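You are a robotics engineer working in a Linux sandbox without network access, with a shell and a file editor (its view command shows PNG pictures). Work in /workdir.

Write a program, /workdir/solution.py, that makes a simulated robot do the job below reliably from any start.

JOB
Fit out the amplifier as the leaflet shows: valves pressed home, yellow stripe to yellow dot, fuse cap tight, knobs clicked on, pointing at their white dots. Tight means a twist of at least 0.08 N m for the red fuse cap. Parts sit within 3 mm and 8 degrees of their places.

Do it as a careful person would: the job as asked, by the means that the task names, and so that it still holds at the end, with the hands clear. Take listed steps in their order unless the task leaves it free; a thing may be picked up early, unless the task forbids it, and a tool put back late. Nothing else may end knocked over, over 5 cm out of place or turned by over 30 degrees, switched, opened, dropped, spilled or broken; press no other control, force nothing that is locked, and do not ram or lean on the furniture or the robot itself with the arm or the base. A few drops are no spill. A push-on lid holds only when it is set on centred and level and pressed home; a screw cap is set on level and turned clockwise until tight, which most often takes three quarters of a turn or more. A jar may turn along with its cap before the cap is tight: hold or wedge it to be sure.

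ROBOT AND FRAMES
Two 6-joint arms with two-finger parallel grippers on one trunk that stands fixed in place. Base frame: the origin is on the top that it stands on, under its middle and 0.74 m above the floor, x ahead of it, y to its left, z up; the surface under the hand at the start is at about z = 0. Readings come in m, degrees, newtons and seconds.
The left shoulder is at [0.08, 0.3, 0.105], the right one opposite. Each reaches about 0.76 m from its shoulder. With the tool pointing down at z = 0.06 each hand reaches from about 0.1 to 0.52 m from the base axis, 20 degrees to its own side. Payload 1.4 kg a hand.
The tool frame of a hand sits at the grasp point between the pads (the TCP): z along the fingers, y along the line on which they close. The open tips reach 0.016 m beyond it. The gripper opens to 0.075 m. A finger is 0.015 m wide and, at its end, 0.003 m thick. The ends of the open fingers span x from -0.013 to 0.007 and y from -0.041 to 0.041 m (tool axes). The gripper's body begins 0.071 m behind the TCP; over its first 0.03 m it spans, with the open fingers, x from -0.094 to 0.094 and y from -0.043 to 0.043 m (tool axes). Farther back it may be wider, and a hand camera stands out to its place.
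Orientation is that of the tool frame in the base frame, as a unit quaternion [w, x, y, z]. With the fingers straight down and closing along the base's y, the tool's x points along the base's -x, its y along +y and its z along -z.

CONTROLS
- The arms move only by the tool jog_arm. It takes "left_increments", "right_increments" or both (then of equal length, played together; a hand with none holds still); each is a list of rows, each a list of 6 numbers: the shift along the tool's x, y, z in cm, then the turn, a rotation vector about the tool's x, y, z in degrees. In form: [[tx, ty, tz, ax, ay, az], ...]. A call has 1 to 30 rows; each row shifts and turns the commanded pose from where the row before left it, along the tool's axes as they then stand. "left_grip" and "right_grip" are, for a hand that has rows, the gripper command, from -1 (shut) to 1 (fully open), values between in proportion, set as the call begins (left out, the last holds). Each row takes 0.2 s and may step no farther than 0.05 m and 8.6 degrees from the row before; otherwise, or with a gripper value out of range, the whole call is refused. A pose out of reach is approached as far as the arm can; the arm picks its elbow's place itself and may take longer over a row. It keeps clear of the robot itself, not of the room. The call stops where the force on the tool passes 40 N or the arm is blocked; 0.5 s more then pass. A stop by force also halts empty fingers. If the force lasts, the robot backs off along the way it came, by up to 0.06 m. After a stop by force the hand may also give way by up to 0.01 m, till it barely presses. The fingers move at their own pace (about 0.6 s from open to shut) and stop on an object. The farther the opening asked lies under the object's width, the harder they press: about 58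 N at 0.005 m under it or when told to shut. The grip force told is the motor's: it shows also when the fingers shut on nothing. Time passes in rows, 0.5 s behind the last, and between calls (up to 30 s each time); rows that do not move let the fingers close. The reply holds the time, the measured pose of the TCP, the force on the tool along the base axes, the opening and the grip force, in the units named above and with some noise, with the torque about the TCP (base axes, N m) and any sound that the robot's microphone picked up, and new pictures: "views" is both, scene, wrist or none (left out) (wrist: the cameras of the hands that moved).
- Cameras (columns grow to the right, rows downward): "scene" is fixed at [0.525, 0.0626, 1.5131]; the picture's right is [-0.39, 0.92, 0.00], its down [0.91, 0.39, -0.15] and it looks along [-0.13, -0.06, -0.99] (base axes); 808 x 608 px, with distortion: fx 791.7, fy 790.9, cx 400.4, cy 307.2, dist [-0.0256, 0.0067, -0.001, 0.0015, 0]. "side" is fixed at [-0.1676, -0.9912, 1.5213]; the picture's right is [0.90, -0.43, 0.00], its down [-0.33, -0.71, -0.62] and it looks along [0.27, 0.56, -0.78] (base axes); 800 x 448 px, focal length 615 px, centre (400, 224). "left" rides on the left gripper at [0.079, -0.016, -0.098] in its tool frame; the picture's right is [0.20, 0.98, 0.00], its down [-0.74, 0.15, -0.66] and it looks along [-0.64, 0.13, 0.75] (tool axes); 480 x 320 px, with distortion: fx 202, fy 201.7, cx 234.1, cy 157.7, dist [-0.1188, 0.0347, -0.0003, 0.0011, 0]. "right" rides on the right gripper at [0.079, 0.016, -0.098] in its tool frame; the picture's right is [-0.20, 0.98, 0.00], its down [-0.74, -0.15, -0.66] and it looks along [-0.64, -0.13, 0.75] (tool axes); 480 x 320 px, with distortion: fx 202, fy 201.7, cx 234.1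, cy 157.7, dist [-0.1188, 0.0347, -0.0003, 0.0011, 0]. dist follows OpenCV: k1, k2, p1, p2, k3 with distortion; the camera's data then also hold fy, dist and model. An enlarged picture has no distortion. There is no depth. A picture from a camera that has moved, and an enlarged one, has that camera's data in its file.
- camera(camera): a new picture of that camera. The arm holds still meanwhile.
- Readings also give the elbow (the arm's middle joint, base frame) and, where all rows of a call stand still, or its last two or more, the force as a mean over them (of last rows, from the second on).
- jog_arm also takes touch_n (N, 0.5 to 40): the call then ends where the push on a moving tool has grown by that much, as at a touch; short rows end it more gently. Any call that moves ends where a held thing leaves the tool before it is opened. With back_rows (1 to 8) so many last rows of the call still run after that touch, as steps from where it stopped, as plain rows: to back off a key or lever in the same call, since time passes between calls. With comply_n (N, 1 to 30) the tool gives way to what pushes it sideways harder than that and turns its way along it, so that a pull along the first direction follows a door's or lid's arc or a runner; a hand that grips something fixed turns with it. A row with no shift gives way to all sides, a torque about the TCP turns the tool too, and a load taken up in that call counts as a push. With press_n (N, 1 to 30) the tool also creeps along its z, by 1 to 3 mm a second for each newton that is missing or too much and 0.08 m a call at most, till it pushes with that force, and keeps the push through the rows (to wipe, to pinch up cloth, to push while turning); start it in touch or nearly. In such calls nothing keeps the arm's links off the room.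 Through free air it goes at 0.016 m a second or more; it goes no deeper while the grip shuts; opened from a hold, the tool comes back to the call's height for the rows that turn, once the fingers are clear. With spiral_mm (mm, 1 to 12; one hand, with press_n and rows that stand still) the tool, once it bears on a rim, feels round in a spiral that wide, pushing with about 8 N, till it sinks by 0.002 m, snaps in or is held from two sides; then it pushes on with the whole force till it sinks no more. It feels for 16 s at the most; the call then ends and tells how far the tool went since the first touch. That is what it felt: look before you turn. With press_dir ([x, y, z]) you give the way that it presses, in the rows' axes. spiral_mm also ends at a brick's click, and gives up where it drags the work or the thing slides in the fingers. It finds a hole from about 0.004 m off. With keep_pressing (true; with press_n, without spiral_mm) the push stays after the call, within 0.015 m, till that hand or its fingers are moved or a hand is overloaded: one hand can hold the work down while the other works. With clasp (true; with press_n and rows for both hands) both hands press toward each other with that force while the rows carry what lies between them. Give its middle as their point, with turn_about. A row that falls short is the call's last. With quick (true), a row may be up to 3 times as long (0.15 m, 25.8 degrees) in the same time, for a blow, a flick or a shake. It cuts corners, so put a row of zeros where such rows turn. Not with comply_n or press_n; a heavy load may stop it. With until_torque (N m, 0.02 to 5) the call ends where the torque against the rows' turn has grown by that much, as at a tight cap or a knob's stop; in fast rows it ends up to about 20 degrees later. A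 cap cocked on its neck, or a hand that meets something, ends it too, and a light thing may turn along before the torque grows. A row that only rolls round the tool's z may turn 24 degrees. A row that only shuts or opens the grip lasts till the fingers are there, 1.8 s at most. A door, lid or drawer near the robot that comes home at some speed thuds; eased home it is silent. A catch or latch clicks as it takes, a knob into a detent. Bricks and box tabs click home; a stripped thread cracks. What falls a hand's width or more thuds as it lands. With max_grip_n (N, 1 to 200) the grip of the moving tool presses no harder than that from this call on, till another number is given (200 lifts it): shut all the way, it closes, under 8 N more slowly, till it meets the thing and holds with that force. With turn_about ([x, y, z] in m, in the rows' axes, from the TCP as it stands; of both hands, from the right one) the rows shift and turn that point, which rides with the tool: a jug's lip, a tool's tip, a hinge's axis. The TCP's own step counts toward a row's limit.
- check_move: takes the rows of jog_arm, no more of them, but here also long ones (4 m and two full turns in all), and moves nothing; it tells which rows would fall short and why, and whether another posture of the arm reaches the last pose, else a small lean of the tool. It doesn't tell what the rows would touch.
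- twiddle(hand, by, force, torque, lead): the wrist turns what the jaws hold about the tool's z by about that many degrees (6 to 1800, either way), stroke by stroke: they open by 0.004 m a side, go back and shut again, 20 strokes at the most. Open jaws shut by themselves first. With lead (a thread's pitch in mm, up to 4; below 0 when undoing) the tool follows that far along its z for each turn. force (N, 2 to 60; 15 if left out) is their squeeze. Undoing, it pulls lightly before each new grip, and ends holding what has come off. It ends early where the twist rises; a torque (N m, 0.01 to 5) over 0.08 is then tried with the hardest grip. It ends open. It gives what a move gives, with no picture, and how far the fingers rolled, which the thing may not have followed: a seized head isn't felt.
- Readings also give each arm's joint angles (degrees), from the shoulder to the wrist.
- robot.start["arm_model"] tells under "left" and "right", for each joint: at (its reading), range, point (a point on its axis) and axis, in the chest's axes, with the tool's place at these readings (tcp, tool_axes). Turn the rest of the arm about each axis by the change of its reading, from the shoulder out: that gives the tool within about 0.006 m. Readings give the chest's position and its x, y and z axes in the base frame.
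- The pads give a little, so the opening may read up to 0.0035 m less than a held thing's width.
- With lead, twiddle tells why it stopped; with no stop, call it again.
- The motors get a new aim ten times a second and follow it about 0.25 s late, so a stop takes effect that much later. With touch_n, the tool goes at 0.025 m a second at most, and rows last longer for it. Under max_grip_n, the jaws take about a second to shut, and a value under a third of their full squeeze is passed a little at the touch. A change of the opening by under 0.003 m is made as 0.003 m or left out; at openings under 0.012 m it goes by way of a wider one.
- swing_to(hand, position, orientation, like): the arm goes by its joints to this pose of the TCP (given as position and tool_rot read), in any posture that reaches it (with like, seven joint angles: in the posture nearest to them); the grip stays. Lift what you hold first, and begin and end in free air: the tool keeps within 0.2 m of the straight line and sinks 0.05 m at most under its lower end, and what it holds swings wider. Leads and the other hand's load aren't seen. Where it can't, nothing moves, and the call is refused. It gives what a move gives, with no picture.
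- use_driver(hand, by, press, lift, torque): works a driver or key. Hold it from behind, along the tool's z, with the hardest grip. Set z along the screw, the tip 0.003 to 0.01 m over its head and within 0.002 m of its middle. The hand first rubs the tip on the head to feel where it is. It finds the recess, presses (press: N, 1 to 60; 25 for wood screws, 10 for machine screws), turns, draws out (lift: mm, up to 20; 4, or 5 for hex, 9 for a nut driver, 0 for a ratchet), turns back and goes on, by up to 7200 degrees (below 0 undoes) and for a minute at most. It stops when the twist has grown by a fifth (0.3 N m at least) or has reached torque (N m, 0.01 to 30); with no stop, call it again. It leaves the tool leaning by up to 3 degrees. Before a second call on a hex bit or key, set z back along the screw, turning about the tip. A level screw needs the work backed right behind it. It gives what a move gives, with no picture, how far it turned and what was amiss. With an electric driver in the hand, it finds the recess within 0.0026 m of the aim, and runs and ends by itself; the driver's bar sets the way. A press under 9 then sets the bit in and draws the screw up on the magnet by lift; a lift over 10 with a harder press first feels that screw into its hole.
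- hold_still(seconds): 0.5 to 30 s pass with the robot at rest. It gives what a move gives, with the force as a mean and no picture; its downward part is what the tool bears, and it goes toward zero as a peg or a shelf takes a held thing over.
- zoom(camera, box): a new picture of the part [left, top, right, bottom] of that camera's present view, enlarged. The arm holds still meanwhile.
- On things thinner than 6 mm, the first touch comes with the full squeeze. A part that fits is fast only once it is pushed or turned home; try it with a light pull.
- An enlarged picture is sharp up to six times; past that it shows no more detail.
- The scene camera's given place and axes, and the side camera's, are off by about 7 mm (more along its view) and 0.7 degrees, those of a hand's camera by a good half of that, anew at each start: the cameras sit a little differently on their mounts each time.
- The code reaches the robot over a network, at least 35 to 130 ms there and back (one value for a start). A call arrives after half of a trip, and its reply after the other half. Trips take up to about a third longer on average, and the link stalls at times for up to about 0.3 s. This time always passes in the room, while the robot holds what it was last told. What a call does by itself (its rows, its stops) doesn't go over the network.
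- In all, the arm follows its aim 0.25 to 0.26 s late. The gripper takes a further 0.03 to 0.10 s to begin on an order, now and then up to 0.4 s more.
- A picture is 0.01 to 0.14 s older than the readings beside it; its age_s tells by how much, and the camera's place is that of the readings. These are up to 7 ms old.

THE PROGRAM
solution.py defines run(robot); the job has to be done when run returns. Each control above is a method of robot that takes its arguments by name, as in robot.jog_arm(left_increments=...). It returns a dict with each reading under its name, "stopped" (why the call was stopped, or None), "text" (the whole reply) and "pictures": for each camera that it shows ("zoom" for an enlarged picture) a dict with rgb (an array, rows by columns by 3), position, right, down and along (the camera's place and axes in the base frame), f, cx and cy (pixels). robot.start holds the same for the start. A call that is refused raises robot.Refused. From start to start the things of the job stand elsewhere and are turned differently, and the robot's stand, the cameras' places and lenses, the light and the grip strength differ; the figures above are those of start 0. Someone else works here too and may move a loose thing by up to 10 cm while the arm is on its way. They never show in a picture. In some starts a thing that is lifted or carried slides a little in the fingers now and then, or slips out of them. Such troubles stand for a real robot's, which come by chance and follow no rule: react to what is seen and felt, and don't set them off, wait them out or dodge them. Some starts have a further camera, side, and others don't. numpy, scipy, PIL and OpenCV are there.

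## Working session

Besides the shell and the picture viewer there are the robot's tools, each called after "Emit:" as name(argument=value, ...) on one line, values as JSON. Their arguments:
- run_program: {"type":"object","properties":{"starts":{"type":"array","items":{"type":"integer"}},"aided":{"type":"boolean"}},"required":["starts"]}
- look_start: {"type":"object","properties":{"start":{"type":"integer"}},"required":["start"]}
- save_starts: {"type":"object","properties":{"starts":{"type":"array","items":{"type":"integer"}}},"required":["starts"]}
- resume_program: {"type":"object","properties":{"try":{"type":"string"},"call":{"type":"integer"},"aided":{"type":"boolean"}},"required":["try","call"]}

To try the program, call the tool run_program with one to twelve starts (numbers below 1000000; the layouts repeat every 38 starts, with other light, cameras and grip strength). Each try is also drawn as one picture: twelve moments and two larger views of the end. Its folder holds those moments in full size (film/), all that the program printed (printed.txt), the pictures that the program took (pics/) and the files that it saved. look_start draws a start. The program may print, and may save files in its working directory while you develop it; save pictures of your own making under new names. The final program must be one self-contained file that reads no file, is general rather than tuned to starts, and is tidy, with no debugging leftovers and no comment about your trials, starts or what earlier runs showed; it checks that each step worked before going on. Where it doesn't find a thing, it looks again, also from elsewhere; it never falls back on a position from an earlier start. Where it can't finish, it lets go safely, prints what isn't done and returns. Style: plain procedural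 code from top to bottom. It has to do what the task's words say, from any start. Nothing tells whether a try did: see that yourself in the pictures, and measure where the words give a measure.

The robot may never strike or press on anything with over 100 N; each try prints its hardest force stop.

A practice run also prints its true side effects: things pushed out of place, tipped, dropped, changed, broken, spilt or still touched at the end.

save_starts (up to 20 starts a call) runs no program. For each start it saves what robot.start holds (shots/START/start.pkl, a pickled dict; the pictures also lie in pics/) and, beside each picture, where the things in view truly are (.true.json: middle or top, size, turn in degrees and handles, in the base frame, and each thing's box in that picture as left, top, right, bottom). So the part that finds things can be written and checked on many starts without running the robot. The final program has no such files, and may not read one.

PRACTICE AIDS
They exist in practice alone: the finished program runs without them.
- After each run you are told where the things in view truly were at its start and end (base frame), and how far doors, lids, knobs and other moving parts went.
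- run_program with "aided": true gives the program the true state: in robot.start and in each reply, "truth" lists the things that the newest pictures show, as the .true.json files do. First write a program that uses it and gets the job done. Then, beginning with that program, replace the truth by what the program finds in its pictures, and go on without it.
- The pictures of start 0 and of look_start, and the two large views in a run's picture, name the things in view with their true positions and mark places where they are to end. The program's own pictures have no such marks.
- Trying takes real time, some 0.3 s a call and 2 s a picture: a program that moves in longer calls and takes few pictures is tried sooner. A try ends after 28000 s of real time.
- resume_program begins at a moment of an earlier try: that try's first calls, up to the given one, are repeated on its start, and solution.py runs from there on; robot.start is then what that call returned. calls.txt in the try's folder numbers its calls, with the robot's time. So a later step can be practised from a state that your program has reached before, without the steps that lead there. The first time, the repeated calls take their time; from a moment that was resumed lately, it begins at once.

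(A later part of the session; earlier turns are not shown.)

```bash
cd /workdir; cat src/a_geometry.py src/b_world.py src/c_motion.py
```

```text
"""Fit out the valve amplifier as its leaflet shows.

The chassis is the measuring standard: the fixed cameras and both arms are
calibrated against its sockets, and all poses (4x4 matrices, metres) live in
the frame that results.  Each part is then found, picked up, set down and
gripped anew where its final grip is out of reach, fitted, and checked.
"""
from types import SimpleNamespace

import cv2
import numpy as np
from scipy import ndimage
from scipy.optimize import least_squares
from scipy.spatial import ConvexHull
from scipy.spatial.transform import Rotation

MM = 0.001
DEG = np.pi / 180
UP = np.array([0.0, 0.0, 1.0])

S = SimpleNamespace()  # what is known of the robot and the table during a run


class Setback(Exception):
    """A step did not work out; the caller looks again and tries anew."""


# ---------------------------------------------------------------- poses

def turn(axis, angle):
    """Rotation(s) about the x (0), y (1) or z (2) axis."""
    angle = np.asarray(angle, float)
    i, j = (axis + 1) % 3, (axis + 2) % 3
    pose = np.zeros(angle.shape + (4, 4))
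    pose[..., axis, axis] = pose[..., 3, 3] = 1
    pose[..., i, i] = pose[..., j, j] = np.cos(angle)
    pose[..., j, i] = np.sin(angle)
    pose[..., i, j] = -pose[..., j, i]
    return pose


def shift(vector):
    vector = np.asarray(vector, float)
    pose = np.tile(np.eye(4), vector.shape[:-1] + (1, 1))
    pose[..., :3, 3] = vector
    return pose


def lifted(pose, height):
    return shift(np.multiply.outer(height, UP)) @ pose


def inverse(pose):
    result = pose.copy()
    result[..., :3, :3] = np.swapaxes(pose[..., :3, :3], -1, -2)
    result[..., :3, 3] = -(result[..., :3, :3] @ pose[..., :3, 3:])[..., 0]
    return result


def carry(pose, points):
    """Points (m, 3) moved by one pose or by many."""
    points = np.asarray(points, float)
    moved = np.atleast_2d(points) @ np.swapaxes(pose[..., :3, :3], -1, -2) + pose[..., None, :3, 3]
    return moved[..., 0, :] if points.ndim == 1 else moved


def from_vector(vector):
    """Pose from a shift and a rotation vector."""
    pose = shift(vector[..., :3])
    pose[..., :3, :3] = Rotation.from_rotvec(vector[..., 3:]).as_matrix()
    return pose


def to_vector(pose):
    return np.concatenate([pose[..., :3, 3], Rotation.from_matrix(pose[..., :3, :3]).as_rotvec()], -1)


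def length(vector):
    return np.linalg.norm(vector, axis=-1)


def unit(vector):
    return vector / np.maximum(length(vector), 1e-12)[..., None]


def wrap(angle):
    return (angle + np.pi) % (2 * np.pi) - np.pi


def heading(pose):
    return np.arctan2(pose[..., 1, 0], pose[..., 0, 0])


def lean(pose):
    """Angle between a pose's z axis and the vertical."""
    return np.arccos(np.clip(pose[..., 2, 2], -1, 1))


def upright(pose):
    """The pose with its lean taken out by the shortest turn."""
    axis = unit(np.cross(pose[:3, 2], UP) + [1e-12, 0, 0])
    result = from_vector(np.r_[0, 0, 0, axis * lean(pose)]) @ pose
    result[:3, 3] = pose[:3, 3]
    return result


def lattice(*axes):
    """All combinations of the given coordinates, one per row."""
    return np.stack(np.meshgrid(*axes, indexing="ij"), -1).reshape(-1, len(axes))


# ---------------------------------------------------------------- arm kinematics

SIDE = {"left": 1.0, "right": -1.0}
OTHER = {"left": "right", "right": "left"}
UPPER_ARM, FOREARM, WRIST = 0.264, np.array([0.245, 0.0, 0.06]), 0.074
FLANGE = turn(1, np.pi / 2) @ shift([0.044, 0.0, 0.1663])
STIFFNESS = np.array([80.0, 80.0, 80.0, 10.0, 10.0, 10.0])  # N m / rad
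LINK_MASS = np.array([1.47, 0.98, 0.87, 0.7])
JOINT_AXIS = (2, 1, 1, 1, 2, 0)
LOW = np.array([-148, -88, -88, -88, -88, -118]) * DEG
HIGH = np.array([148, 118, 85, 88, 88, 118]) * DEG


def shoulder(hand):
    return np.array([0.06, 0.3 * SIDE[hand], 0.105])


def link_frames(hand, joints):
    """Nominal frames of the six joints, then of the tool."""
    steps = (shoulder(hand), [0.02, 0, 0], [0, 0, UPPER_ARM], FOREARM, [WRIST, 0, 0], [0, 0, 0])
    frames = [np.eye(4)]
    for k, step in enumerate(steps):
        frames.append(frames[-1] @ shift(step) @ turn(JOINT_AXIS[k], joints[..., k]))
    return frames[1:] + [frames[-1] @ FLANGE]


def nominal_joints(hand, pose):
    """Joint angles for a tool pose, and whether the arm is long enough for it."""
    wrist = pose @ inverse(FLANGE)
    reach = wrist[..., :3, 3] - shoulder(hand)
    swing = np.arctan2(reach[..., 1], reach[..., 0])
    axes = turn(2, -swing) @ wrist
    pitch = np.arctan2(-axes[..., 2, 0], axes[..., 0, 0])
    out = np.hypot(reach[..., 0], reach[..., 1]) - 0.02 - WRIST * np.cos(pitch)
    up = reach[..., 2] + WRIST * np.sin(pitch)
    span, fore = np.hypot(out, up), length(FOREARM)
    at_shoulder = (UPPER_ARM ** 2 + span ** 2 - fore ** 2) / (2 * UPPER_ARM * span)
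    at_elbow = (span ** 2 - UPPER_ARM ** 2 - fore ** 2) / (2 * UPPER_ARM * fore)
    second = np.arctan2(out, up) - np.arccos(np.clip(at_shoulder, -1, 1))
    third = np.arccos(np.clip(at_elbow, -1, 1)) - np.arctan2(FOREARM[0], FOREARM[2])
    joints = np.stack([swing, second, third, wrap(pitch - second - third),
                       np.arcsin(np.clip(axes[..., 1, 0], -1, 1)),
                       np.arctan2(-axes[..., 1, 2], axes[..., 1, 1])], -1)
    return joints, np.abs(at_elbow) < 1


def joint_torques(frames, point, force):
    """Torque about each joint of a force that acts at a point."""
    return np.stack([(np.cross(point - frame[..., :3, 3], force) * frame[..., :3, axis]).sum(-1)
                     for frame, axis in zip(frames, JOINT_AXIS)], -1)


def gravity_torques(hand, joints):
    frames = link_frames(hand, joints)
    origin = [frame[..., :3, 3] for frame in frames]
    centres = ((origin[1] + origin[2]) / 2, (origin[2] + origin[3]) / 2, origin[4],
               carry(frames[6], [-0.044, 0, -0.1]))
    return sum(joint_torques(frames, centre, -9.8 * mass * UP) * (np.arange(6) <= last)
               for centre, mass, last in zip(centres, LINK_MASS, (1, 2, 3, 5)))


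def true_frames(hand, joints, errors=None):
    """Where the links truly are at these joint readings.

    `errors` has four rows: joint zeros, joint sag per N m, the pose error of
    the arm's base, and that of the camera's mount.
    """
    zero, sag, base, _ = S.arm[hand].errors if errors is None else errors
    base = shift(shoulder(hand)) @ from_vector(base) @ shift(-shoulder(hand))
    return [base @ frame for frame in link_frames(hand, joints + zero + sag * gravity_torques(hand, joints))]


def tool_at(hand, joints):
    return true_frames(hand, joints)[6]


def joints_for(hand, pose):
    """Joint readings at which the tool truly has a pose, and their room to the joint limits."""
    zero, sag, base, _ = S.arm[hand].errors
    base = shift(shoulder(hand)) @ from_vector(base) @ shift(-shoulder(hand))
    joints, reached = nominal_joints(hand, inverse(base) @ pose)
    joints = joints - zero - sag * gravity_torques(hand, joints - zero)
    straight = joints[..., 2] + np.arctan2(FOREARM[0], FOREARM[2]) - 12 * DEG
    room = np.minimum(np.minimum(joints - LOW, HIGH - joints).min(-1), straight)
    return joints, np.where(reached, room, -1.0)


# ---------------------------------------------------------------- shapes

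# The chassis frame has x along the long side and y toward the transformers.
PLATE, SOCKET_TOP, HOLDER_TOP, SHAFT_TOP = 52 * MM, 66 * MM, 74 * MM, 68 * MM
SOCKETS = np.array([[x, y, SOCKET_TOP / MM] for x, y in
                    ((-124, 6), (-66, 6), (-8, 6), (50, 6), (118, 6), (-124, -58), (-60, -58))]) * MM
HOLDER = np.array([-4 * MM, -58 * MM, HOLDER_TOP])
SHAFTS = np.array([[x, -58, SHAFT_TOP / MM] for x in (44, 85, 126)]) * MM
YELLOW_DOTS = SOCKETS - [0, 13.5 * MM, 0]
WHITE_DOTS = np.array([[x, -39 * MM, PLATE] for x in SHAFTS[:, 0]])
BLOCK_TOP = 18 * MM


def box(x, y, z, rounding=0.0):
    """A solid from its spans in mm; `rounding` rounds its upright edges."""
    spans = np.array([x, y, z]) * MM
    return spans.mean(1), (spans[:, 1] - spans[:, 0]) / 2, rounding * MM


def rod(radius, bottom, top, x=0.0, y=0.0):
    return box((x - radius, x + radius), (y - radius, y + radius), (bottom, top), radius)


SOLIDS = {
    "tall": [rod(16, 0, 22), rod(14.5, 22, 91), rod(10, -13, 0)],
    "short": [rod(16, 0, 22), rod(14, 22, 58), rod(10, -13, 0)],
    "fat": [rod(16, 0, 102), rod(19.5, 32, 80), rod(22, 44, 70), rod(10, -13, 0)],
    "can": [rod(19.5, 0, 79)],
    "fuse": [rod(3, 0, 32)],
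    "cap": [rod(13, 0, 26)],
    "knob": [rod(12, 0, 18)],
    "large block": [box((-60, 60), (-100, 100), (0, 18))],
    "small block": [box((-56, 56), (-28, 28), (0, 18))],
    "chassis": ([box((-164, 164), (-112, 112), (0, PLATE / MM + 2)), rod(8, 0, HOLDER_TOP / MM, *HOLDER[:2] / MM)]
                + [box(x, (50, 105), (0, 104), 5) for x in ((-144, -72), (-56, 16), (54, 143))]
                + [rod(17, 0, z, x, y) for x, y, z in SOCKETS / MM]
                + [rod(3, 0, z, x, y) for x, y, z in SHAFTS / MM]),
    "leaflet": [box((-220, 220), (-10, 305), (-120, 8))],
    "mast": [rod(60, 0, 80), rod(45, 0, 900)],
    "pedestal": [rod(38, -105, 35), box((-40, 40), (-100, 100), (-105, -97))],
    "upper arm": [box((-32, 32), (-42, 42), (-32, 300), 15)],
    "forearm": [box((-35, 40), (-40, 40), (-35, 90), 10), box((0, 215), (-34, 34), (25, 92), 10)],
    "hand": [box((-105, 100), (-65, 65), (-280, 20), 30)],
}


def thing(kind, pose, **more):
    return SimpleNamespace(kind=kind, pose=pose, **more)


def solid_distance(solids, points):
    """Signed distance of points from a set of solids."""
    nearest = np.inf
    for centre, half, rounding in solids:
        x, y, z = (np.abs(points[..., k] - centre[k]) - half[k] for k in range(3))
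        x, y = x + rounding, y + rounding
        flat = np.hypot(np.maximum(x, 0), np.maximum(y, 0)) + np.minimum(np.maximum(x, y), 0) - rounding
        solid = np.hypot(np.maximum(flat, 0), np.maximum(z, 0)) + np.minimum(np.maximum(flat, z), 0)
        nearest = np.minimum(nearest, solid)
    return nearest


def corners(item):
    return carry(item.pose, np.concatenate([centre + half * lattice((-1, 1), (-1, 1), (-1, 1))
                                            for centre, half, _ in SOLIDS[item.kind]]))


def gap(points, radii, things):
    """Least gap between each set of balls (n, m, 3) and the things or the table, up to 5 cm."""
    flat = points.reshape(-1, 3)
    x, y, z = np.ascontiguousarray(flat.T)
    nearest = z.copy()
    for item in things:
        hull = corners(item)
        low, high = hull.min(0) - 0.05 - radii.max(), hull.max(0) + 0.05 + radii.max()
        near = np.flatnonzero((x > low[0]) & (x < high[0]) & (y > low[1]) & (y < high[1]) & (z < high[2]))
        if len(near):
            found = solid_distance(SOLIDS[item.kind], carry(inverse(item.pose), flat[near]))
            nearest[near] = np.minimum(nearest[near], found)
    return np.minimum((nearest.reshape(points.shape[:-1]) - radii).min(-1), 0.05)


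def finger_back(z):
    """The x of a finger's slanting edge at this z, both in mm in the tool frame."""
    return np.interp(z, (-52, -36, -10, 16), (-93, -55, -30, -6))


def finger_balls(opening):
    """Rows of x, y, z and radius that outline the fingers in the tool frame."""
    rows = []
    for z in (16.5, 11, 5, -2, -10, -18, -26, -35, -44, -53):
        radius = np.interp(z, (-43, -25, -10, 16), (10, 6, 3, 1.5))
        front, back = 6.5 - radius, finger_back(z) + radius
        for x in np.linspace(front, back, int((front - back) / (4 + 1.2 * radius)) + 2):
            rows += [(x, side * (opening / MM / 2 + radius), z, radius) for side in (-1, 1)]
    return np.array(rows) * MM


def body_balls(hand):
    """Balls that outline the rest of the gripper and its camera."""
    rows = [(x, y, -72, 14) for x in (-82, -57, -32, -6) for y in (-32, -11, 11, 32)]
    rows += [(-44, 0, z, 32) for z in (-105, -135, -165)] + [(-80, 0, -96, 18)]
    rows += [(x, -SIDE[hand] * x / 5, -117 + x / 10, 8) for x in (0, 15, 30, 45, 60)]
    return np.array(rows + [(87, -18 * SIDE[hand], -108, 21)]) * MM


def part_balls(kind):
    """Balls that outline a round part in its own frame."""
    rows = []
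    for centre, half, radius in SOLIDS[kind]:
        rim = min(radius, 5 * MM)
        for z in np.linspace(rim - half[2], half[2] - rim, int(half[2] / (8 * MM)) + 2) + centre[2]:
            rows += [(*(radius - rim) * np.array([np.cos(a), np.sin(a)]), z, rim) for a in np.arange(8) * np.pi / 4]
    return np.array(rows)


ARM_BALLS = {1: [(0, 0, z, 42) for z in (150, 205, 264)],
             2: [(x, 0, 60, 38) for x in (40, 85, 130, 175, 215, 245)],
             3: [(37, 0, 0, 36), (74, 0, 0, 34), (74, 0, 42, 34)]}


def arm_things(hand):
    frames = true_frames(hand, S.arm[hand].joints)
    return [thing("upper arm", frames[1]), thing("forearm", frames[2]), thing("hand", frames[6])]


def fixed_things():
    """The robot's mast and the pedestals of its arms."""
    pedestals = [shift(shoulder(hand) + S.arm[hand].errors[2, :3]) for hand in SIDE]
    middle = np.mean([S.arm[hand].errors[2, :3] for hand in SIDE], 0)
    return [thing("mast", shift(middle))] + [thing("pedestal", pose) for pose in pedestals]


def clearance(hand, joints, balls, things):
    """Least gap to the things and to the arm itself at each row of joint readings.

    `balls` is what rides on the tool besides the gripper's body: fingers and load.
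    """
    frames = true_frames(hand, joints)
    balls = np.vstack([balls, body_balls(hand)])
    at_tool = carry(frames[6], balls[:, :3])
    links = [np.array(ARM_BALLS[k]) * MM for k in ARM_BALLS]
    points = np.concatenate([at_tool] + [carry(frames[k], link[:, :3]) for k, link in zip(ARM_BALLS, links)], -2)
    room = gap(points, np.concatenate([balls[:, 3]] + [link[:, 3] for link in links]), things + fixed_things())
    for kind, frame in (("upper arm", frames[1]), ("forearm", frames[2])):
        own = solid_distance(SOLIDS[kind], carry(inverse(frame) @ frames[6], balls[:, :3])) - balls[:, 3]
        room = np.where(own.min(-1) < 8 * MM, -0.01, room)
    return room


# ---------------------------------------------------------------- moving

def read_pose(reply, hand):
    pose = shift(reply[hand + "_position"])
    pose[:3, :3] = Rotation.from_quat(reply[hand + "_tool_rot"], scalar_first=True).as_matrix()
    return pose


def take_in(reply):
    for hand, arm in S.arm.items():
        arm.joints = nominal_joints(hand, read_pose(reply, hand))[0]
        arm.opening = reply[hand + "_grip_width"]
    S.reply = reply


def tool(hand):
    return tool_at(hand, S.arm[hand].joints)


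def subdivided(start, end, step):
    """Joint rows from just after `start` to `end`, none farther apart than `step`."""
    return np.linspace(start, end, int(np.abs(end - start).max() / step) + 2)[1:]


def row_poses(hand, start, end, pace):
    """Nominal tool poses, one per row, along a straight line in joint space."""
    poses = link_frames(hand, np.vstack([start, subdivided(start, end, 0.25 * DEG)]))[6]
    steps = to_vector(inverse(poses[:-1]) @ poses[1:])
    effort = np.maximum(length(steps[:, :3]) / 0.04, length(steps[:, 3:]) / (7.5 * DEG))
    effort = np.r_[0, np.cumsum(np.maximum(effort, np.abs(end - start).max() / len(steps) / (9 * DEG)))] / pace
    shares = np.interp(np.linspace(0, effort[-1], int(effort[-1]) + 2)[1:], effort, np.linspace(0, 1, len(effort)))
    return list(link_frames(hand, start + shares[:, None] * (end - start))[6])


def send(hand, aims, pace=1.0, **options):
    """Lead the commanded joints through these aims; a repeated aim makes a pause."""
    arm = S.arm[hand]
    poses = [link_frames(hand, arm.aim)[6]]
    for start, end in zip([arm.aim] + list(aims), aims):
        poses += row_poses(hand, start, end, pace)
    poses = np.array(poses)
    rows = (to_vector(inverse(poses[:-1]) @ poses[1:]) * np.repeat([100, 1 / DEG], 3)).tolist()
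    arm.aim = np.array(aims[-1])
    for first in range(0, len(rows), 30):
        take_in(S.robot.jog_arm(**{hand + "_increments": rows[first:first + 30]}, **options))
        if S.reply["stopped"]:
            reason = S.reply["stopped"]
            ease(hand)
            raise Setback(f"the {hand} arm stopped: {reason}")


def ease(hand):
    """Command the pose that the arm has got to, so that it presses no more."""
    S.arm[hand].aim = S.arm[hand].joints
    take_in(S.robot.swing_to(hand=hand, position=S.reply[hand + "_position"],
                             orientation=S.reply[hand + "_tool_rot"]))


def set_jaws(hand, opening, force=200):
    arm = S.arm[hand]
    arm.asked = opening
    send(hand, [arm.aim], **{hand + "_grip": float(np.clip(opening / 0.0375 - 1, -1, 1))}, max_grip_n=force)


def load_balls(hand):
    """Balls for the fingers as they stand and for what they hold."""
    arm = S.arm[hand]
    balls = finger_balls(max(arm.opening, arm.asked))
    if arm.held:
        load = part_balls(arm.held.kind)
        balls = np.vstack([balls, np.c_[carry(arm.hold, load[:, :3]), load[:, 3]]])
    return balls


def obstacles(hand, *spared):
    spared = spared + tuple(arm.held for arm in S.arm.values())
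    return [item for item in S.things if not any(item is other for other in spared)] + arm_things(OTHER[hand])


def plan_path(hand, start, end, margin):
    """Joint waypoints that keep a margin to everything, by growing trees from both ends."""
    balls, things = load_balls(hand), obstacles(hand)
    ends = np.array([start, end])
    at_ends = clearance(hand, ends, balls, things) - 2 * MM
    weights = np.array([1.0, 1.0, 0.8, 0.5, 0.4, 0.3])

    def free_part(a, b):
        rows = subdivided(a * weights, b * weights, 1.2 * DEG) / weights
        from_ends = length((rows[:, None] - ends) * weights)
        needed = np.minimum(margin, (at_ends + 0.05 * from_ends).min(1))
        blocked = np.flatnonzero(clearance(hand, rows, balls, things) < needed)
        return rows[:max(blocked[0] - 1, 0)] if len(blocked) else rows, not len(blocked)

    def grow(tree, target):
        parent = length((np.array([node for node, _ in tree]) - target) * weights).argmin()
        rows, reached = free_part(tree[parent][0], target)
        if len(rows):
            tree.append((rows[-1], parent))
        return len(rows) > 0, reached

    def branch(tree):
        nodes, index = [], len(tree) - 1
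        while index is not None:
            node, index = tree[index]
            nodes.append(node)
        return nodes

    if free_part(start, end)[1]:
        return [end]
    trees = [(start, None)], [(end, None)]
    for attempt in range(1500):
        one, other = trees[attempt % 2], trees[1 - attempt % 2]
        spread = min(8 + attempt / 2, 60) * DEG
        target = one[0][0] + S.random.uniform(0, 0.6) * (other[0][0] - one[0][0]) + S.random.normal(0, spread, 6)
        target = np.clip(target, LOW + 4 * DEG, HIGH - 4 * DEG)
        target[2] = max(target[2], -60 * DEG)
        if grow(one, target)[0] and grow(other, one[-1][0])[1]:
            break
    else:
        raise Setback(f"no free path for the {hand} arm")
    path = branch(trees[0])[::-1] + branch(trees[1])[1:]
    for _ in range(30):
        i, j = np.sort(S.random.uniform(0, len(path) - 1, 2))
        a, b = (path[int(k)] + k % 1 * (path[int(k) + 1] - path[int(k)]) for k in (i, j))
        if int(i) < int(j) and free_part(a, b)[1]:
            path = path[:int(i) + 1] + [a, b] + path[int(j) + 1:]
    kept = [0]
    while kept[-1] < len(path) - 1:
        kept.append(next(k for k in range(len(path) - 1, kept[-1], -1)
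                         if k == kept[-1] + 1 or free_part(path[kept[-1]], path[k])[1]))
    return [path[k] for k in kept[1:]]


def travel(hand, joints, margin=0.025):
    """Go to these joint readings round whatever is in the way."""
    path = plan_path(hand, S.arm[hand].aim, joints, margin)
    send(hand, np.repeat(path, 2, axis=0))


def between(start, end, step=0.012):
    """Poses along a straight line from just after `start` to `end`."""
    change = to_vector(inverse(start) @ end)
    count = int(max(length(change[:3]) / step, length(change[3:]) / (4 * DEG))) + 2
    return start @ from_vector(np.linspace(0, 1, count)[1:, None] * change)


def glide(hand, pose, pace=0.3):
    """Move the tool along a straight line."""
    arm = S.arm[hand]
    joints, room = joints_for(hand, between(tool(hand), pose))
    if room.min() < -0.5 * DEG:
        raise Setback(f"a pose is out of the {hand} arm's reach")
    send(hand, joints + np.clip(arm.aim - arm.joints, -0.5 * DEG, 0.5 * DEG), pace)


def steer(hand, pose, point=(0.0, 0.0, 0.0), tolerance=0.7 * MM):
    """Correct the tool's pose till a point on it is in place, the height counting less."""
    arm, wanted = S.arm[hand], joints_for(hand, pose)[0]
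    for _ in range(6):
        if length((carry(tool(hand), point) - carry(pose, point)) * [1, 1, 0.5]) < tolerance:
            break
        send(hand, [arm.aim + 0.8 * (wanted - arm.joints)])


def bearing(hand, pose, point, force, twist=0.0):
    """The joint aim with which the tool, held up at this pose, presses down at a point and twists about the vertical."""
    joints = joints_for(hand, pose)[0]
    frames = true_frames(hand, joints)
    upward = np.array([frame[2, axis] for frame, axis in zip(frames, JOINT_AXIS)])
    return joints + (joint_torques(frames, carry(pose, point), -force * UP) + twist * upward) / STIFFNESS
```

```bash
cd /workdir; cat src/d_cameras.py src/e_outline.py src/y_setup.py
```

```text
# ---------------------------------------------------------------- cameras

def stated_pose(picture):
    axes = np.stack([picture["right"], picture["down"], picture["along"]], 1)
    pose = shift(picture["position"])
    pose[:3, :3] = Rotation.from_matrix(axes).as_matrix()
    return pose


def hand_camera(hand, joints, errors=None):
    errors = S.arm[hand].errors if errors is None else errors
    return true_frames(hand, joints, errors)[6] @ S.arm[hand].mount @ from_vector(errors[3])


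def camera_pose(camera):
    return S.scene_pose if camera == "scene" else hand_camera(camera, S.arm[camera].joints)


def raw_pixels(camera, pose, points):
    """Where points fall in a camera's plain, distorted picture."""
    lens = S.lens[camera]
    local = carry(inverse(pose), points)
    flat = local[..., :2] / np.maximum(local[..., 2:], 1e-3)
    square = np.minimum((flat ** 2).sum(-1, keepdims=True), 3.0)
    k1, k2 = lens.get("dist", (0, 0))[:2]
    return flat * (1 + k1 * square + k2 * square ** 2) * lens["f"] + [lens["cx"], lens["cy"]]


def picture_size(camera):
    return np.array(S.lens[camera]["rgb"].shape[1::-1])


def in_frame(camera, pose, points, border=10):
    pixels = raw_pixels(camera, pose, points)
    return ((pixels > border) & (pixels < picture_size(camera) - border)).all(-1)


def around(points, border):
    """Points that enclose the given ones with a border."""
    return (np.atleast_2d(points)[:, None] + border * np.vstack([np.eye(3), -np.eye(3)])).reshape(-1, 3)


def look(camera, points=None):
    """An undistorted picture that is enlarged to just show these points."""
    size = picture_size(camera)
    middle, half = size / 2, size / 2
    if points is not None:
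        pixels = np.clip(raw_pixels(camera, camera_pose(camera), points), 0, size)
        half = half * np.clip(((np.ptp(pixels, axis=0) + 6) / size).max(), 1 / 6, 1)
        middle = np.clip((pixels.min(0) + pixels.max(0)) / 2, half, size - half)
    picture = S.robot.zoom(camera=camera, box=[int(round(v)) for v in np.r_[middle - half, middle + half]])
    return as_view(camera, picture["pictures"]["zoom"])


def as_view(camera, picture):
    view = SimpleNamespace(camera=camera, rgb=picture["rgb"].astype(np.float32), f=picture["f"],
                           centre=np.array([picture["cx"], picture["cy"]]) - 0.5, pose=S.scene_pose,
                           size=np.array(picture["rgb"].shape[1::-1]))
    if camera != "scene":
        view.joints = nominal_joints(camera, stated_pose(picture) @ inverse(S.arm[camera].mount))[0]
        view.pose = hand_camera(camera, view.joints)
    view.robot = robot_balls(view)
    return view


def project(view, points, pose=None):
    local = carry(inverse(view.pose if pose is None else pose), points)
    return local[..., :2] / np.maximum(local[..., 2:], 1e-3) * view.f + view.centre


def sample(view, points, image=None):
    """The picture's values at world points (..., 3); NaN outside the picture."""
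    image = view.rgb if image is None else image
    pixels = np.clip(project(view, points.reshape(-1, 3)), -9, 9999).astype(np.float32)
    padded = np.resize(pixels, (len(pixels) // 1000 + 1, 1000, 2))
    values = cv2.remap(image, padded, None, cv2.INTER_LINEAR, borderValue=(np.nan,) * 3)
    return values.reshape((-1,) + image.shape[2:])[:len(pixels)].reshape(points.shape[:-1] + image.shape[2:])


def plane_points(pose, half, step):
    """A grid on the x-y plane of a pose; the first index runs along x."""
    xs, ys = (np.arange(-round(h / step), round(h / step) + 1) * step for h in np.broadcast_to(half, 2))
    return carry(pose, lattice(xs, ys, [0.0])).reshape(len(xs), len(ys), 3)


def ring_mean(image, inner, outer):
    """Mean of an image over a ring (radii in cells) round each cell, leaving out NaN."""
    radius = np.hypot(*np.mgrid[-int(outer):int(outer) + 1, -int(outer):int(outer) + 1])
    ring = ((radius >= inner) & (radius <= outer)).astype(np.float32)
    known = cv2.filter2D(np.isfinite(image).astype(np.float32), -1, ring)
    return np.where(known > 0.5 * ring.sum(), cv2.filter2D(np.nan_to_num(image), -1, ring) / (known + 1e-6), np.nan)


def peak(image):
    """Place (to a fraction of a cell) and value of an image's maximum; no value on its border."""
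    i, j = np.unravel_index(image.argmax(), image.shape)
    if not (0 < i < image.shape[0] - 1 and 0 < j < image.shape[1] - 1):
        return np.array([i, j]), -np.inf
    lines = image[i - 1:i + 2, j], image[i, j - 1:j + 2]
    return np.array([i, j]) + [(a - c) / min(2 * (a - 2 * b + c), -1e-9) for a, b, c in lines], image[i, j]


# ---------------------------------------------------------------- the chassis as a measuring standard

def socket_pattern(view, guess, reach, turns, scales=(1.0,)):
    """Search round a guessed chassis pose for the seven white sockets.

    Returns the best chassis pose and, for each socket that shows, its number and pixel.
    """
    step, span = 2 * MM, 80
    points = plane_points(lifted(guess, SOCKET_TOP), reach + span * step, step)
    white = np.log(sample(view, points, view.rgb.min(2)) + 10)
    rim = ring_mean(white, 5.5, 7)
    response = np.nan_to_num(np.minimum(rim - ring_mean(white, 10, 12), 3 * (rim - ring_mean(white, 0, 5))))
    response = np.clip(response, 0, 0.5)
    wide, size = ndimage.gaussian_filter(response, 1), len(response) - 2 * span
    best = (-1.0,)
    for angle, scale in lattice(turns, scales):
        cells = np.rint(carry(turn(2, angle), SOCKETS)[:, :2] * scale / step).astype(int) + span
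        total = sum(wide[i:i + size, j:j + size] for i, j in cells)
        if total.max() > best[0]:
            best = total.max(), angle, cells, np.array(np.unravel_index(total.argmax(), total.shape))
    _, angle, cells, corner = best
    found = []
    for number, (i, j) in enumerate(cells + corner):
        place, value = peak(wide[i - 4:i + 5, j - 4:j + 5])
        if value > 0.1:
            found.append((number, project(view, points[int(i - 3.5 + place[0]), int(j - 3.5 + place[1])])))
    return guess @ shift(np.r_[(corner - size // 2) * step, 0]) @ turn(2, angle), found


MARKS = np.vstack([SOCKETS, YELLOW_DOTS, WHITE_DOTS])


def measure_marks(view, chassis, reach):
    """Number and pixel of each ring of pin holes and each dot that shows near its place."""
    step = MM / 4
    flat = plane_points(np.eye(4), 12 * MM, step)
    holes = carry(turn(2, (22.5 + 45 * np.arange(8)) * DEG), np.array([8.7 * MM, 0, 0]))
    ring = cv2.GaussianBlur(np.float32(length(flat[:, :, None] - holes).min(2) > 1.3 * MM), (0, 0), 1.5)
    band = np.float32(np.abs(length(flat) - 9 * MM) < 2.4 * MM)
    dot = cv2.GaussianBlur(np.float32(length(flat) < 2 * MM), (0, 0), 1.5)[35:-35, 35:-35]
    grey, yellow = view.rgb.mean(2), view.rgb @ np.float32([1, 1, -2])
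    found = []
    for number, mark in enumerate(MARKS):
        template, image, mask, needed = ((ring, grey, band, 0.6) if number < 7 else
                                         (dot, yellow if number < 14 else grey, None, 0.8))
        patch = sample(view, plane_points(chassis @ shift(mark), len(template) // 2 * step + reach, step), image)
        if np.isfinite(patch).all() and np.ptp(patch) > 30:
            match = cv2.matchTemplate(patch, template, cv2.TM_CCOEFF_NORMED, mask=mask)
            place, value = peak(np.nan_to_num(match, posinf=0, neginf=0))
            if value > needed:
                found.append((number, project(view, carry(chassis, mark + np.r_[place - len(match) // 2, 0] * step))))
    return found


def resect(view, chassis, found, doubt):
    """The camera pose from which the marks fall on their pixels, its covariance, and the marks that agree."""
    marks, pixels = carry(chassis, MARKS[[number for number, _ in found]]), np.array([pixel for _, pixel in found])
    noise = 0.15 + 0.06 * MM * view.f / length(marks - view.pose[:3, 3]).mean()

    def misfit(change):
        return np.r_[(project(view, marks, view.pose @ from_vector(change)) - pixels).ravel() / noise,
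                     change / np.repeat(doubt, 3)]

    fit = least_squares(misfit, np.zeros(6), loss="soft_l1", x_scale=0.01)
    agreeing = (length(fit.fun[:-6].reshape(-1, 2)) < 4).sum()
    return view.pose @ from_vector(fit.x), np.linalg.inv(fit.jac.T @ fit.jac), agreeing


def locate_camera(view, chassis, doubt):
    """Pose of a view as the chassis tells it, with its covariance; None if too little shows."""
    _, found = socket_pattern(view, chassis, 0.07, np.arange(-8, 9) * DEG, (0.9, 0.95, 1.0, 1.05, 1.1))
    trial = SimpleNamespace(**vars(view))
    for reach in (4 * MM, 2.5 * MM, 1.5 * MM, None):
        if len(found) < 4:
            return None
        trial.pose, covariance, agreeing = resect(view, chassis, found, doubt)
        found = measure_marks(trial, chassis, reach) if reach else found
    return (trial.pose, covariance) if agreeing >= 10 else None


def chassis_from(view, guess, reach):
    """The level chassis pose that a view shows, taking the view's own pose as right."""
    chassis, _ = socket_pattern(view, guess, reach, np.arange(0, 360, 2) * DEG)
    for _ in range(2):
        located = locate_camera(view, chassis, (0.01, 0.7 * DEG))
        if located is None:
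            return None
        seen = view.pose @ inverse(located[0]) @ chassis
        ray = seen[:3, 3] - view.pose[:3, 3]
        chassis = shift(seen[:3, 3] - ray * seen[2, 3] / ray[2]) @ turn(2, heading(seen))
    return chassis


def find_leaflet(view):
    """Pose of the leaflet's sloping face: the whitest patch of its size."""
    white = cv2.GaussianBlur(np.log(view.rgb.min(2) + 10), (0, 0), 1.5)
    edge = np.linspace(-1, 1, 15)
    rim = np.vstack([lattice(edge, (-1, 1), [0]), lattice((-1, 1), edge, [0])])
    inside, outside = (rim * [0.21 + d, 0.1485 + d, 0] + [0, 0.1485, 0] for d in (-0.008, 0.012))
    x, y, angle = lattice(np.arange(0.4, 0.8, 0.008), np.arange(-0.6, 0.4, 0.008), np.arange(-8, 9, 4) * DEG).T
    poses = shift(np.c_[x, y, 0 * x]) @ turn(2, angle - np.pi / 2) @ turn(0, 60 * DEG)
    inner, outer = (sample(view, carry(poses, points), white) for points in (inside, outside))
    bright = inner > np.percentile(white, 80)
    return poses[np.nan_to_num(np.clip(inner - outer, -0.2, 0.2) * bright).sum(1).argmax()]


# ---------------------------------------------------------------- calibration

USUAL_ERRORS = np.array([np.zeros(6), [0, 0.04, 0.07, 0.3, 0.75, 0.5], [0, 0, 0, 0, -1.1, 0], np.zeros(6)]) * DEG
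ERROR_SPREAD = np.array([np.full(6, 3 * DEG), np.array([0.01, 0.04, 0.05, 0.2, 0.5, 0.5]) * DEG,
                         np.repeat([0.02, 1 * DEG], 3), np.repeat([0.005, 0.4 * DEG], 3)])


def fit_arm(hand):
    """Fit the arm's errors to all camera poses located so far; returns each pose's misfit."""
    arm = S.arm[hand]
    joints, seen, covariance = (np.array(column) for column in zip(*arm.sightings))
    play = np.diag(np.repeat([0.4 * MM, 0.08 * DEG], 3) ** 2)
    weight = np.linalg.inv(np.linalg.cholesky(covariance + play))

    def misfit(scaled):
        errors = USUAL_ERRORS + scaled.reshape(4, 6) * ERROR_SPREAD
        return np.r_[(weight @ to_vector(inverse(seen) @ hand_camera(hand, joints, errors))[..., None]).ravel(), scaled]

    fit = least_squares(misfit, ((arm.errors - USUAL_ERRORS) / ERROR_SPREAD).ravel(), loss="soft_l1", f_scale=2.0)
    arm.errors = USUAL_ERRORS + fit.x.reshape(4, 6) * ERROR_SPREAD
    return length(fit.fun[:-24].reshape(-1, 6))


def viewpoints(hand, target, distances, steepest=0.0, flattest=45 * DEG, count=6000):
    """Random joint readings at which the hand's camera has a point well ahead of the fingers."""
    slant, azimuth, roll, distance, ahead = S.random.uniform(
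        (steepest, -np.pi, -np.pi, distances[0], 8 * DEG), (flattest, np.pi, np.pi, distances[1], 22 * DEG), (count, 5)).T
    cameras = (shift(target) @ turn(2, azimuth) @ turn(1, np.pi - slant) @ turn(2, roll)
               @ shift(np.multiply.outer(-distance, UP)) @ turn(0, -ahead))
    joints, room = joints_for(hand, cameras @ inverse(S.arm[hand].mount))
    return joints[(room > 6 * DEG) & (np.abs(joints[:, 4]) < 70 * DEG)]


def calibrate(hand):
    """Look at the chassis from many postures and fit the arm's errors."""
    arm = S.arm[hand]
    set_jaws(hand, 0.0, 5)
    marks = carry(S.chassis.pose, MARKS)
    choices = viewpoints(hand, marks.mean(0), (0.2, 0.33))
    cameras = hand_camera(hand, choices)
    free = clearance(hand, choices, load_balls(hand), obstacles(hand)) > 0.045
    choices = choices[free & in_frame(hand, cameras, marks, 20).all(1) & (tool_at(hand, choices)[:, 2, 3] > 0.16)]
    weights = np.array([2, 2, 2, 1, 1, 0.7])
    chosen = [choices[hand_camera(hand, choices)[:, 2, 3].argmax()]]
    while len(chosen) < S.views:
        chosen.append(choices[length((choices[:, None] - chosen) * weights).min(1).argmax()])
    joints = chosen.pop(0)
    while True:
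        travel(hand, joints, 0.04)
        settled = len(arm.sightings) > 2
        view = look(hand, around(marks, 0.015 if settled else 0.05))
        located = locate_camera(view, S.chassis.pose, (0.03, 5 * DEG))
        if located:
            arm.sightings.append((view.joints, *located))
            misfits = fit_arm(hand)
        if not chosen:
            break
        joints = chosen.pop(length(np.array(chosen) - joints).argmin())
    return misfits


# ---------------------------------------------------------------- fitting outlines to pictures

# What shows of each round part, in mm.  Sides: height and radius at both ends, and a
# weight; rims: height, radius and a weight.
VALVE_SIDES, VALVE_RIMS = [(1.5, 15.7, 19, 15.75, 2.0), (-10, 4, -2, 4, 0.3)], [(0.3, 15.65, 1.5)]
SIDES = {
    "tall": VALVE_SIDES + [(25, 14.2, 80, 14.3, 0.5)],
    "short": VALVE_SIDES + [(25, 13.4, 48, 13.5, 0.5)],
    "fat": VALVE_SIDES + [(26, 15.4, 53, 21.7, 0.5), (63, 21.6, 80, 15.6, 0.4), (83, 15.5, 92, 15.5, 0.3)],
    "can": [(2, 19.45, 74, 19.45, 0.7)],
    "knob": [(1, 12.1, 16.5, 12.1, 1.0)],
    "cap": [(4, 13, 22, 13, 1.0)],
    "fuse": [(1, 3.05, 6, 3.05, 1.0), (8, 2.9, 24, 2.9, 0.5), (26, 3.05, 31, 3.05, 2.0)],
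}
RIMS = {
    "tall": VALVE_RIMS + [(20.1, 15.8, 0.4), (32.3, 12.3, 0.5), (75, 12.3, 0.4)],
    "short": VALVE_RIMS + [(19.4, 15.9, 0.5), (26.3, 11.8, 0.4), (45.1, 11.5, 0.4)],
    "fat": VALVE_RIMS + [(20.3, 15.7, 0.6), (35.3, 13.4, 0.4), (84, 13, 0.4)],
    "can": [(0, 19.4, 0.7), (79, 17.3, 1.0), (79, 6.7, 3.0)],
    "knob": [(0.3, 12.1, 1.0), (17.4, 11.9, 1.0)],
    "cap": [(0, 12.4, 1.0), (25.6, 12.1, 1.0)],
    "fuse": [(0.4, 2.95, 1.0), (25.5, 3.0, 1.0), (31.6, 2.95, 1.0)],
}
HEIGHT = {"tall": 91 * MM, "short": 58 * MM, "fat": 102 * MM, "can": 79 * MM, "knob": 18 * MM, "cap": 26 * MM,
          "fuse": 32 * MM}
VALVES = ("tall", "short", "fat")
OPAQUE = {kind: [rod(15.3, 0.6, 19.5), rod(13.8, 1, 21.5), rod(6, 26, HEIGHT[kind] / MM - 8), rod(12.5, HEIGHT[kind] / MM - 11, HEIGHT[kind] / MM - 3)]
          for kind in VALVES}
OPAQUE.update(can=[rod(18.5, 0.5, 75), rod(16.5, 70, 78.5)], knob=[rod(11.4, 0.5, 17.3)], cap=[rod(11.9, 0.5, 25.3)],
              fuse=[rod(2.6, 0.5, 31.4)])


def middle(item):
    return carry(item.pose, HEIGHT[item.kind] / 2 * UP)


def outline(kind, eye):
    """Points on the edges that an eye (in the part's frame) sees, their tangents and weights."""
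    eye = eye / MM
    away, bearing = np.hypot(*eye[:2]), np.arctan2(eye[1], eye[0])
    rows = []
    for z0, r0, z1, r1, weight in SIDES[kind]:
        slope = (r1 - r0) / (z1 - z0)
        grazing = (r0 - slope * (z0 - eye[2])) / max(away, 1e-6)
        if abs(grazing) < 0.9:
            z = np.linspace(z0, z1, int((z1 - z0) / 2.5) + 2)
            for angle in bearing + np.array([-1, 1]) * np.arccos(grazing):
                out = np.array([np.cos(angle), np.sin(angle), 0])
                points = np.outer(r0 + slope * (z - z0), out) + np.outer(z, UP)
                rows.append(np.c_[points, np.tile(unit(slope * out + UP), (len(z), 1)), np.full(len(z), weight)])
    for z, radius, weight in RIMS[kind]:
        angle = np.linspace(0, 2 * np.pi, int(2.5 * radius) + 6, endpoint=False)
        cos, sin, one = np.cos(angle), np.sin(angle), np.ones(len(angle))
        rows.append(np.c_[radius * cos, radius * sin, z * one, -sin, cos, 0 * one, weight * one])
    rows = np.vstack(rows)
    return rows[:, :3] * MM, rows[:, 3:6], rows[:, 6]


def robot_balls(view):
    """Balls in the world that cover the robot as it stands when a picture is taken."""
    found = []
    for hand, arm in S.arm.items():
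        frames = true_frames(hand, view.joints if hand == view.camera else arm.joints)
        groups = [(6, finger_balls(arm.opening)), (6, body_balls(hand)[:-1 if hand == view.camera else None])]
        groups += [(k, np.array(balls) * MM) for k, balls in ARM_BALLS.items() if hand != view.camera]
        found += [np.c_[carry(frames[k], balls[:, :3]), balls[:, 3] * 1.15 + MM] for k, balls in groups]
    return np.vstack(found)


def hidden(view, points, item=None, others=()):
    """Which points a view cannot see for the robot, the item's own body or other things."""
    eye = view.pose[:3, 3]
    rays, far = unit(points - eye), length(points - eye)
    centres = view.robot[:, :3] - eye
    along = rays @ centres.T
    blocked = ((along > 0) & (along < far[:, None]) & ((centres ** 2).sum(1) - along ** 2 < view.robot[:, 3] ** 2)).any(1)
    steps = points[:, None] - rays[:, None] * np.geomspace(1.5 * MM, 0.12, 26)[:, None]
    if item:
        blocked |= solid_distance(OPAQUE[item.kind], carry(inverse(item.pose), steps)).min(1) < 0
    if others:
        blocked |= gap(steps, np.zeros(1), others) < -MM
    return blocked


def edge_profiles(view, item, reach, others):
    """How strong an edge the picture has across each visible point of an item's outline.

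    Returns the points, the directions across, weights, and strengths from 0 to 1 at 49
    offsets within the reach.
    """
    eye = view.pose[:3, 3]
    points, tangents, weights = outline(item.kind, carry(inverse(item.pose), eye))
    points, tangents = carry(item.pose, points), tangents @ item.pose[:3, :3].T
    across = np.cross(tangents, unit(points - eye))
    weights, across = weights * length(across), unit(across)
    shown = ~hidden(view, points, item, others) & (np.abs(project(view, points) + 0.5 - view.size / 2) < view.size / 2 - 3).all(1)
    points, tangents, across, weights = points[shown], tangents[shown], across[shown], weights[shown]
    if not shown.any():
        return points, across, weights, np.zeros((0, 49))
    step, pixel = reach / 24, length(points - eye).mean() / view.f
    fine = int(np.ceil(step / pixel))
    blur = max(1.0 * pixel, 0.7 * step, 0.2 * MM)
    offsets = np.arange(-28 * fine, 28 * fine + 1) * step / fine
    grid = (points[:, None, None] + tangents[:, None, None] * np.linspace(-0.9, 0.9, 5)[:, None, None] * MM
            + across[:, None, None] * offsets[:, None])
    colours = np.log(sample(view, grid).mean(1) + 25)
    slope = length(ndimage.gaussian_filter1d(colours, blur * fine / step, axis=1, order=1)) * blur * fine / step
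    strength = np.nan_to_num(slope[:, 4 * fine:-4 * fine:fine])
    return points, across, weights, strength / (strength + 0.05)


def fit_outline(item, views, frame, doubt, others=()):
    """Move an item till its outline lies on the pictures' edges.

    `doubt` tells how far it may shift along and turn about the axes of `frame`.
    Returns the new pose and how well edges back the outline there, from 0 to 1.
    """
    doubt, state = np.array(doubt, float), np.zeros(6)
    trial = thing(item.kind, item.pose)
    spread = max(doubt[:3].max(), doubt[3:].max() * HEIGHT[item.kind] / 2)
    for stage, reach in enumerate((max(3 * spread, 4 * MM), 3 * MM, 2 * MM, 2 * MM)):
        points, across, weights, strength = map(np.concatenate, zip(*(edge_profiles(view, trial, reach, others) for view in views)))
        if weights.sum() < 6:
            return item.pose, 0.0
        centre = carry(frame, doubt[:3] * state[:3])
        effect = np.c_[across @ frame[:3, :3], np.cross(points - centre, across) @ frame[:3, :3]] * doubt / (reach / 24)
        if stage < 2:
            state = state + best_step(effect, weights, strength, state)
        else:
            state = state + fine_step(effect, weights, strength, state, reach / 24)
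        trial.pose = frame @ from_vector(doubt * state) @ inverse(frame) @ item.pose
    return trial.pose, np.average(strength[:, 19:30].max(1), weights=weights)


def best_step(effect, weights, strength, state):
    """Random search, ever narrower, for the change of state that gathers most edge strength."""
    best = np.zeros(6)
    rows = np.arange(len(effect))
    shape = np.linalg.cholesky(np.linalg.inv(np.eye(6) + (effect.T * weights) @ effect / weights.sum() / 14 ** 2))
    for width in (1.0, 0.6, 0.35, 0.2, 0.1):
        smooth = ndimage.gaussian_filter1d(strength, 2.5 * width, axis=1)
        smooth[:, [0, -1]] = strength.mean(1, keepdims=True)
        steps = best + np.vstack([np.zeros(6), S.random.normal(0, width, (1500, 6)) @ shape.T])
        gathered = smooth[rows, np.clip(np.rint(steps @ effect.T).astype(int) + 24, 0, 48)] @ weights
        best = steps[(gathered - 0.25 * ((state + steps) ** 2).sum(1)).argmax()]
    return best


def fine_step(effect, weights, strength, state, step):
    """Robust least-squares change of state toward the nearest strong edges."""
    rows = np.arange(len(effect))
    place = np.clip((strength * np.exp(-0.5 * ((np.arange(49) - 24) / 16) ** 2)).argmax(1), 1, 47)
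    for _ in range(3):
        a, b, c = (strength[rows, place + k] for k in (-1, 0, 1))
        place = np.clip(place + (c > b) * 1 - (a > b), 1, 47)
    offsets = place - 24 + np.clip((a - c) / np.minimum(2 * (a - 2 * b + c), -1e-6), -1, 1)
    change = np.zeros(6)
    for scale in (0.8 * MM, 0.5 * MM, 0.3 * MM, 0.3 * MM):
        trust = weights * b ** 2 / (1 + ((offsets - effect @ change) * step / scale) ** 2) * (step / (0.5 * MM)) ** 2
        change = np.linalg.solve((effect.T * trust) @ effect + np.eye(6), (effect.T * trust) @ offsets - state)
    return change


# ---------------------------------------------------------------- the job

def set_up(robot):
    S.robot, S.things, S.random = robot, [], np.random.default_rng(0)
    S.lens = robot.start["pictures"]
    S.scene_pose = stated_pose(S.lens["scene"])
    S.arm = {hand: SimpleNamespace(errors=USUAL_ERRORS.copy(), sightings=[], held=None, asked=0.075,
                                   mount=inverse(read_pose(robot.start, hand))
                                   @ stated_pose(robot.start["pictures"][hand])) for hand in SIDE}
    take_in(robot.start)
    for arm in S.arm.values():
        arm.aim = arm.joints


def parked(hand, swing=100):
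    return np.array([swing * SIDE[hand], -15, 10, 75, 0, 0]) * DEG


def rise(hand):
    """Lift the hand from among the parts at the start and swing it out of the way."""
    aim = S.arm[hand].aim
    pose, swing = link_frames(hand, aim)[6], turn(2, aim[0])
    aims = []
    for share in np.linspace(0.2, 1, 5):
        raised = swing @ turn(1, -35 * DEG * share) @ inverse(swing) @ pose
        raised[:3, 3] = pose[:3, 3] + 0.13 * share * UP
        aims.append(nominal_joints(hand, raised)[0])
    send(hand, aims + [np.r_[aim[0], parked(hand)[1:]], parked(hand), parked(hand)])
```

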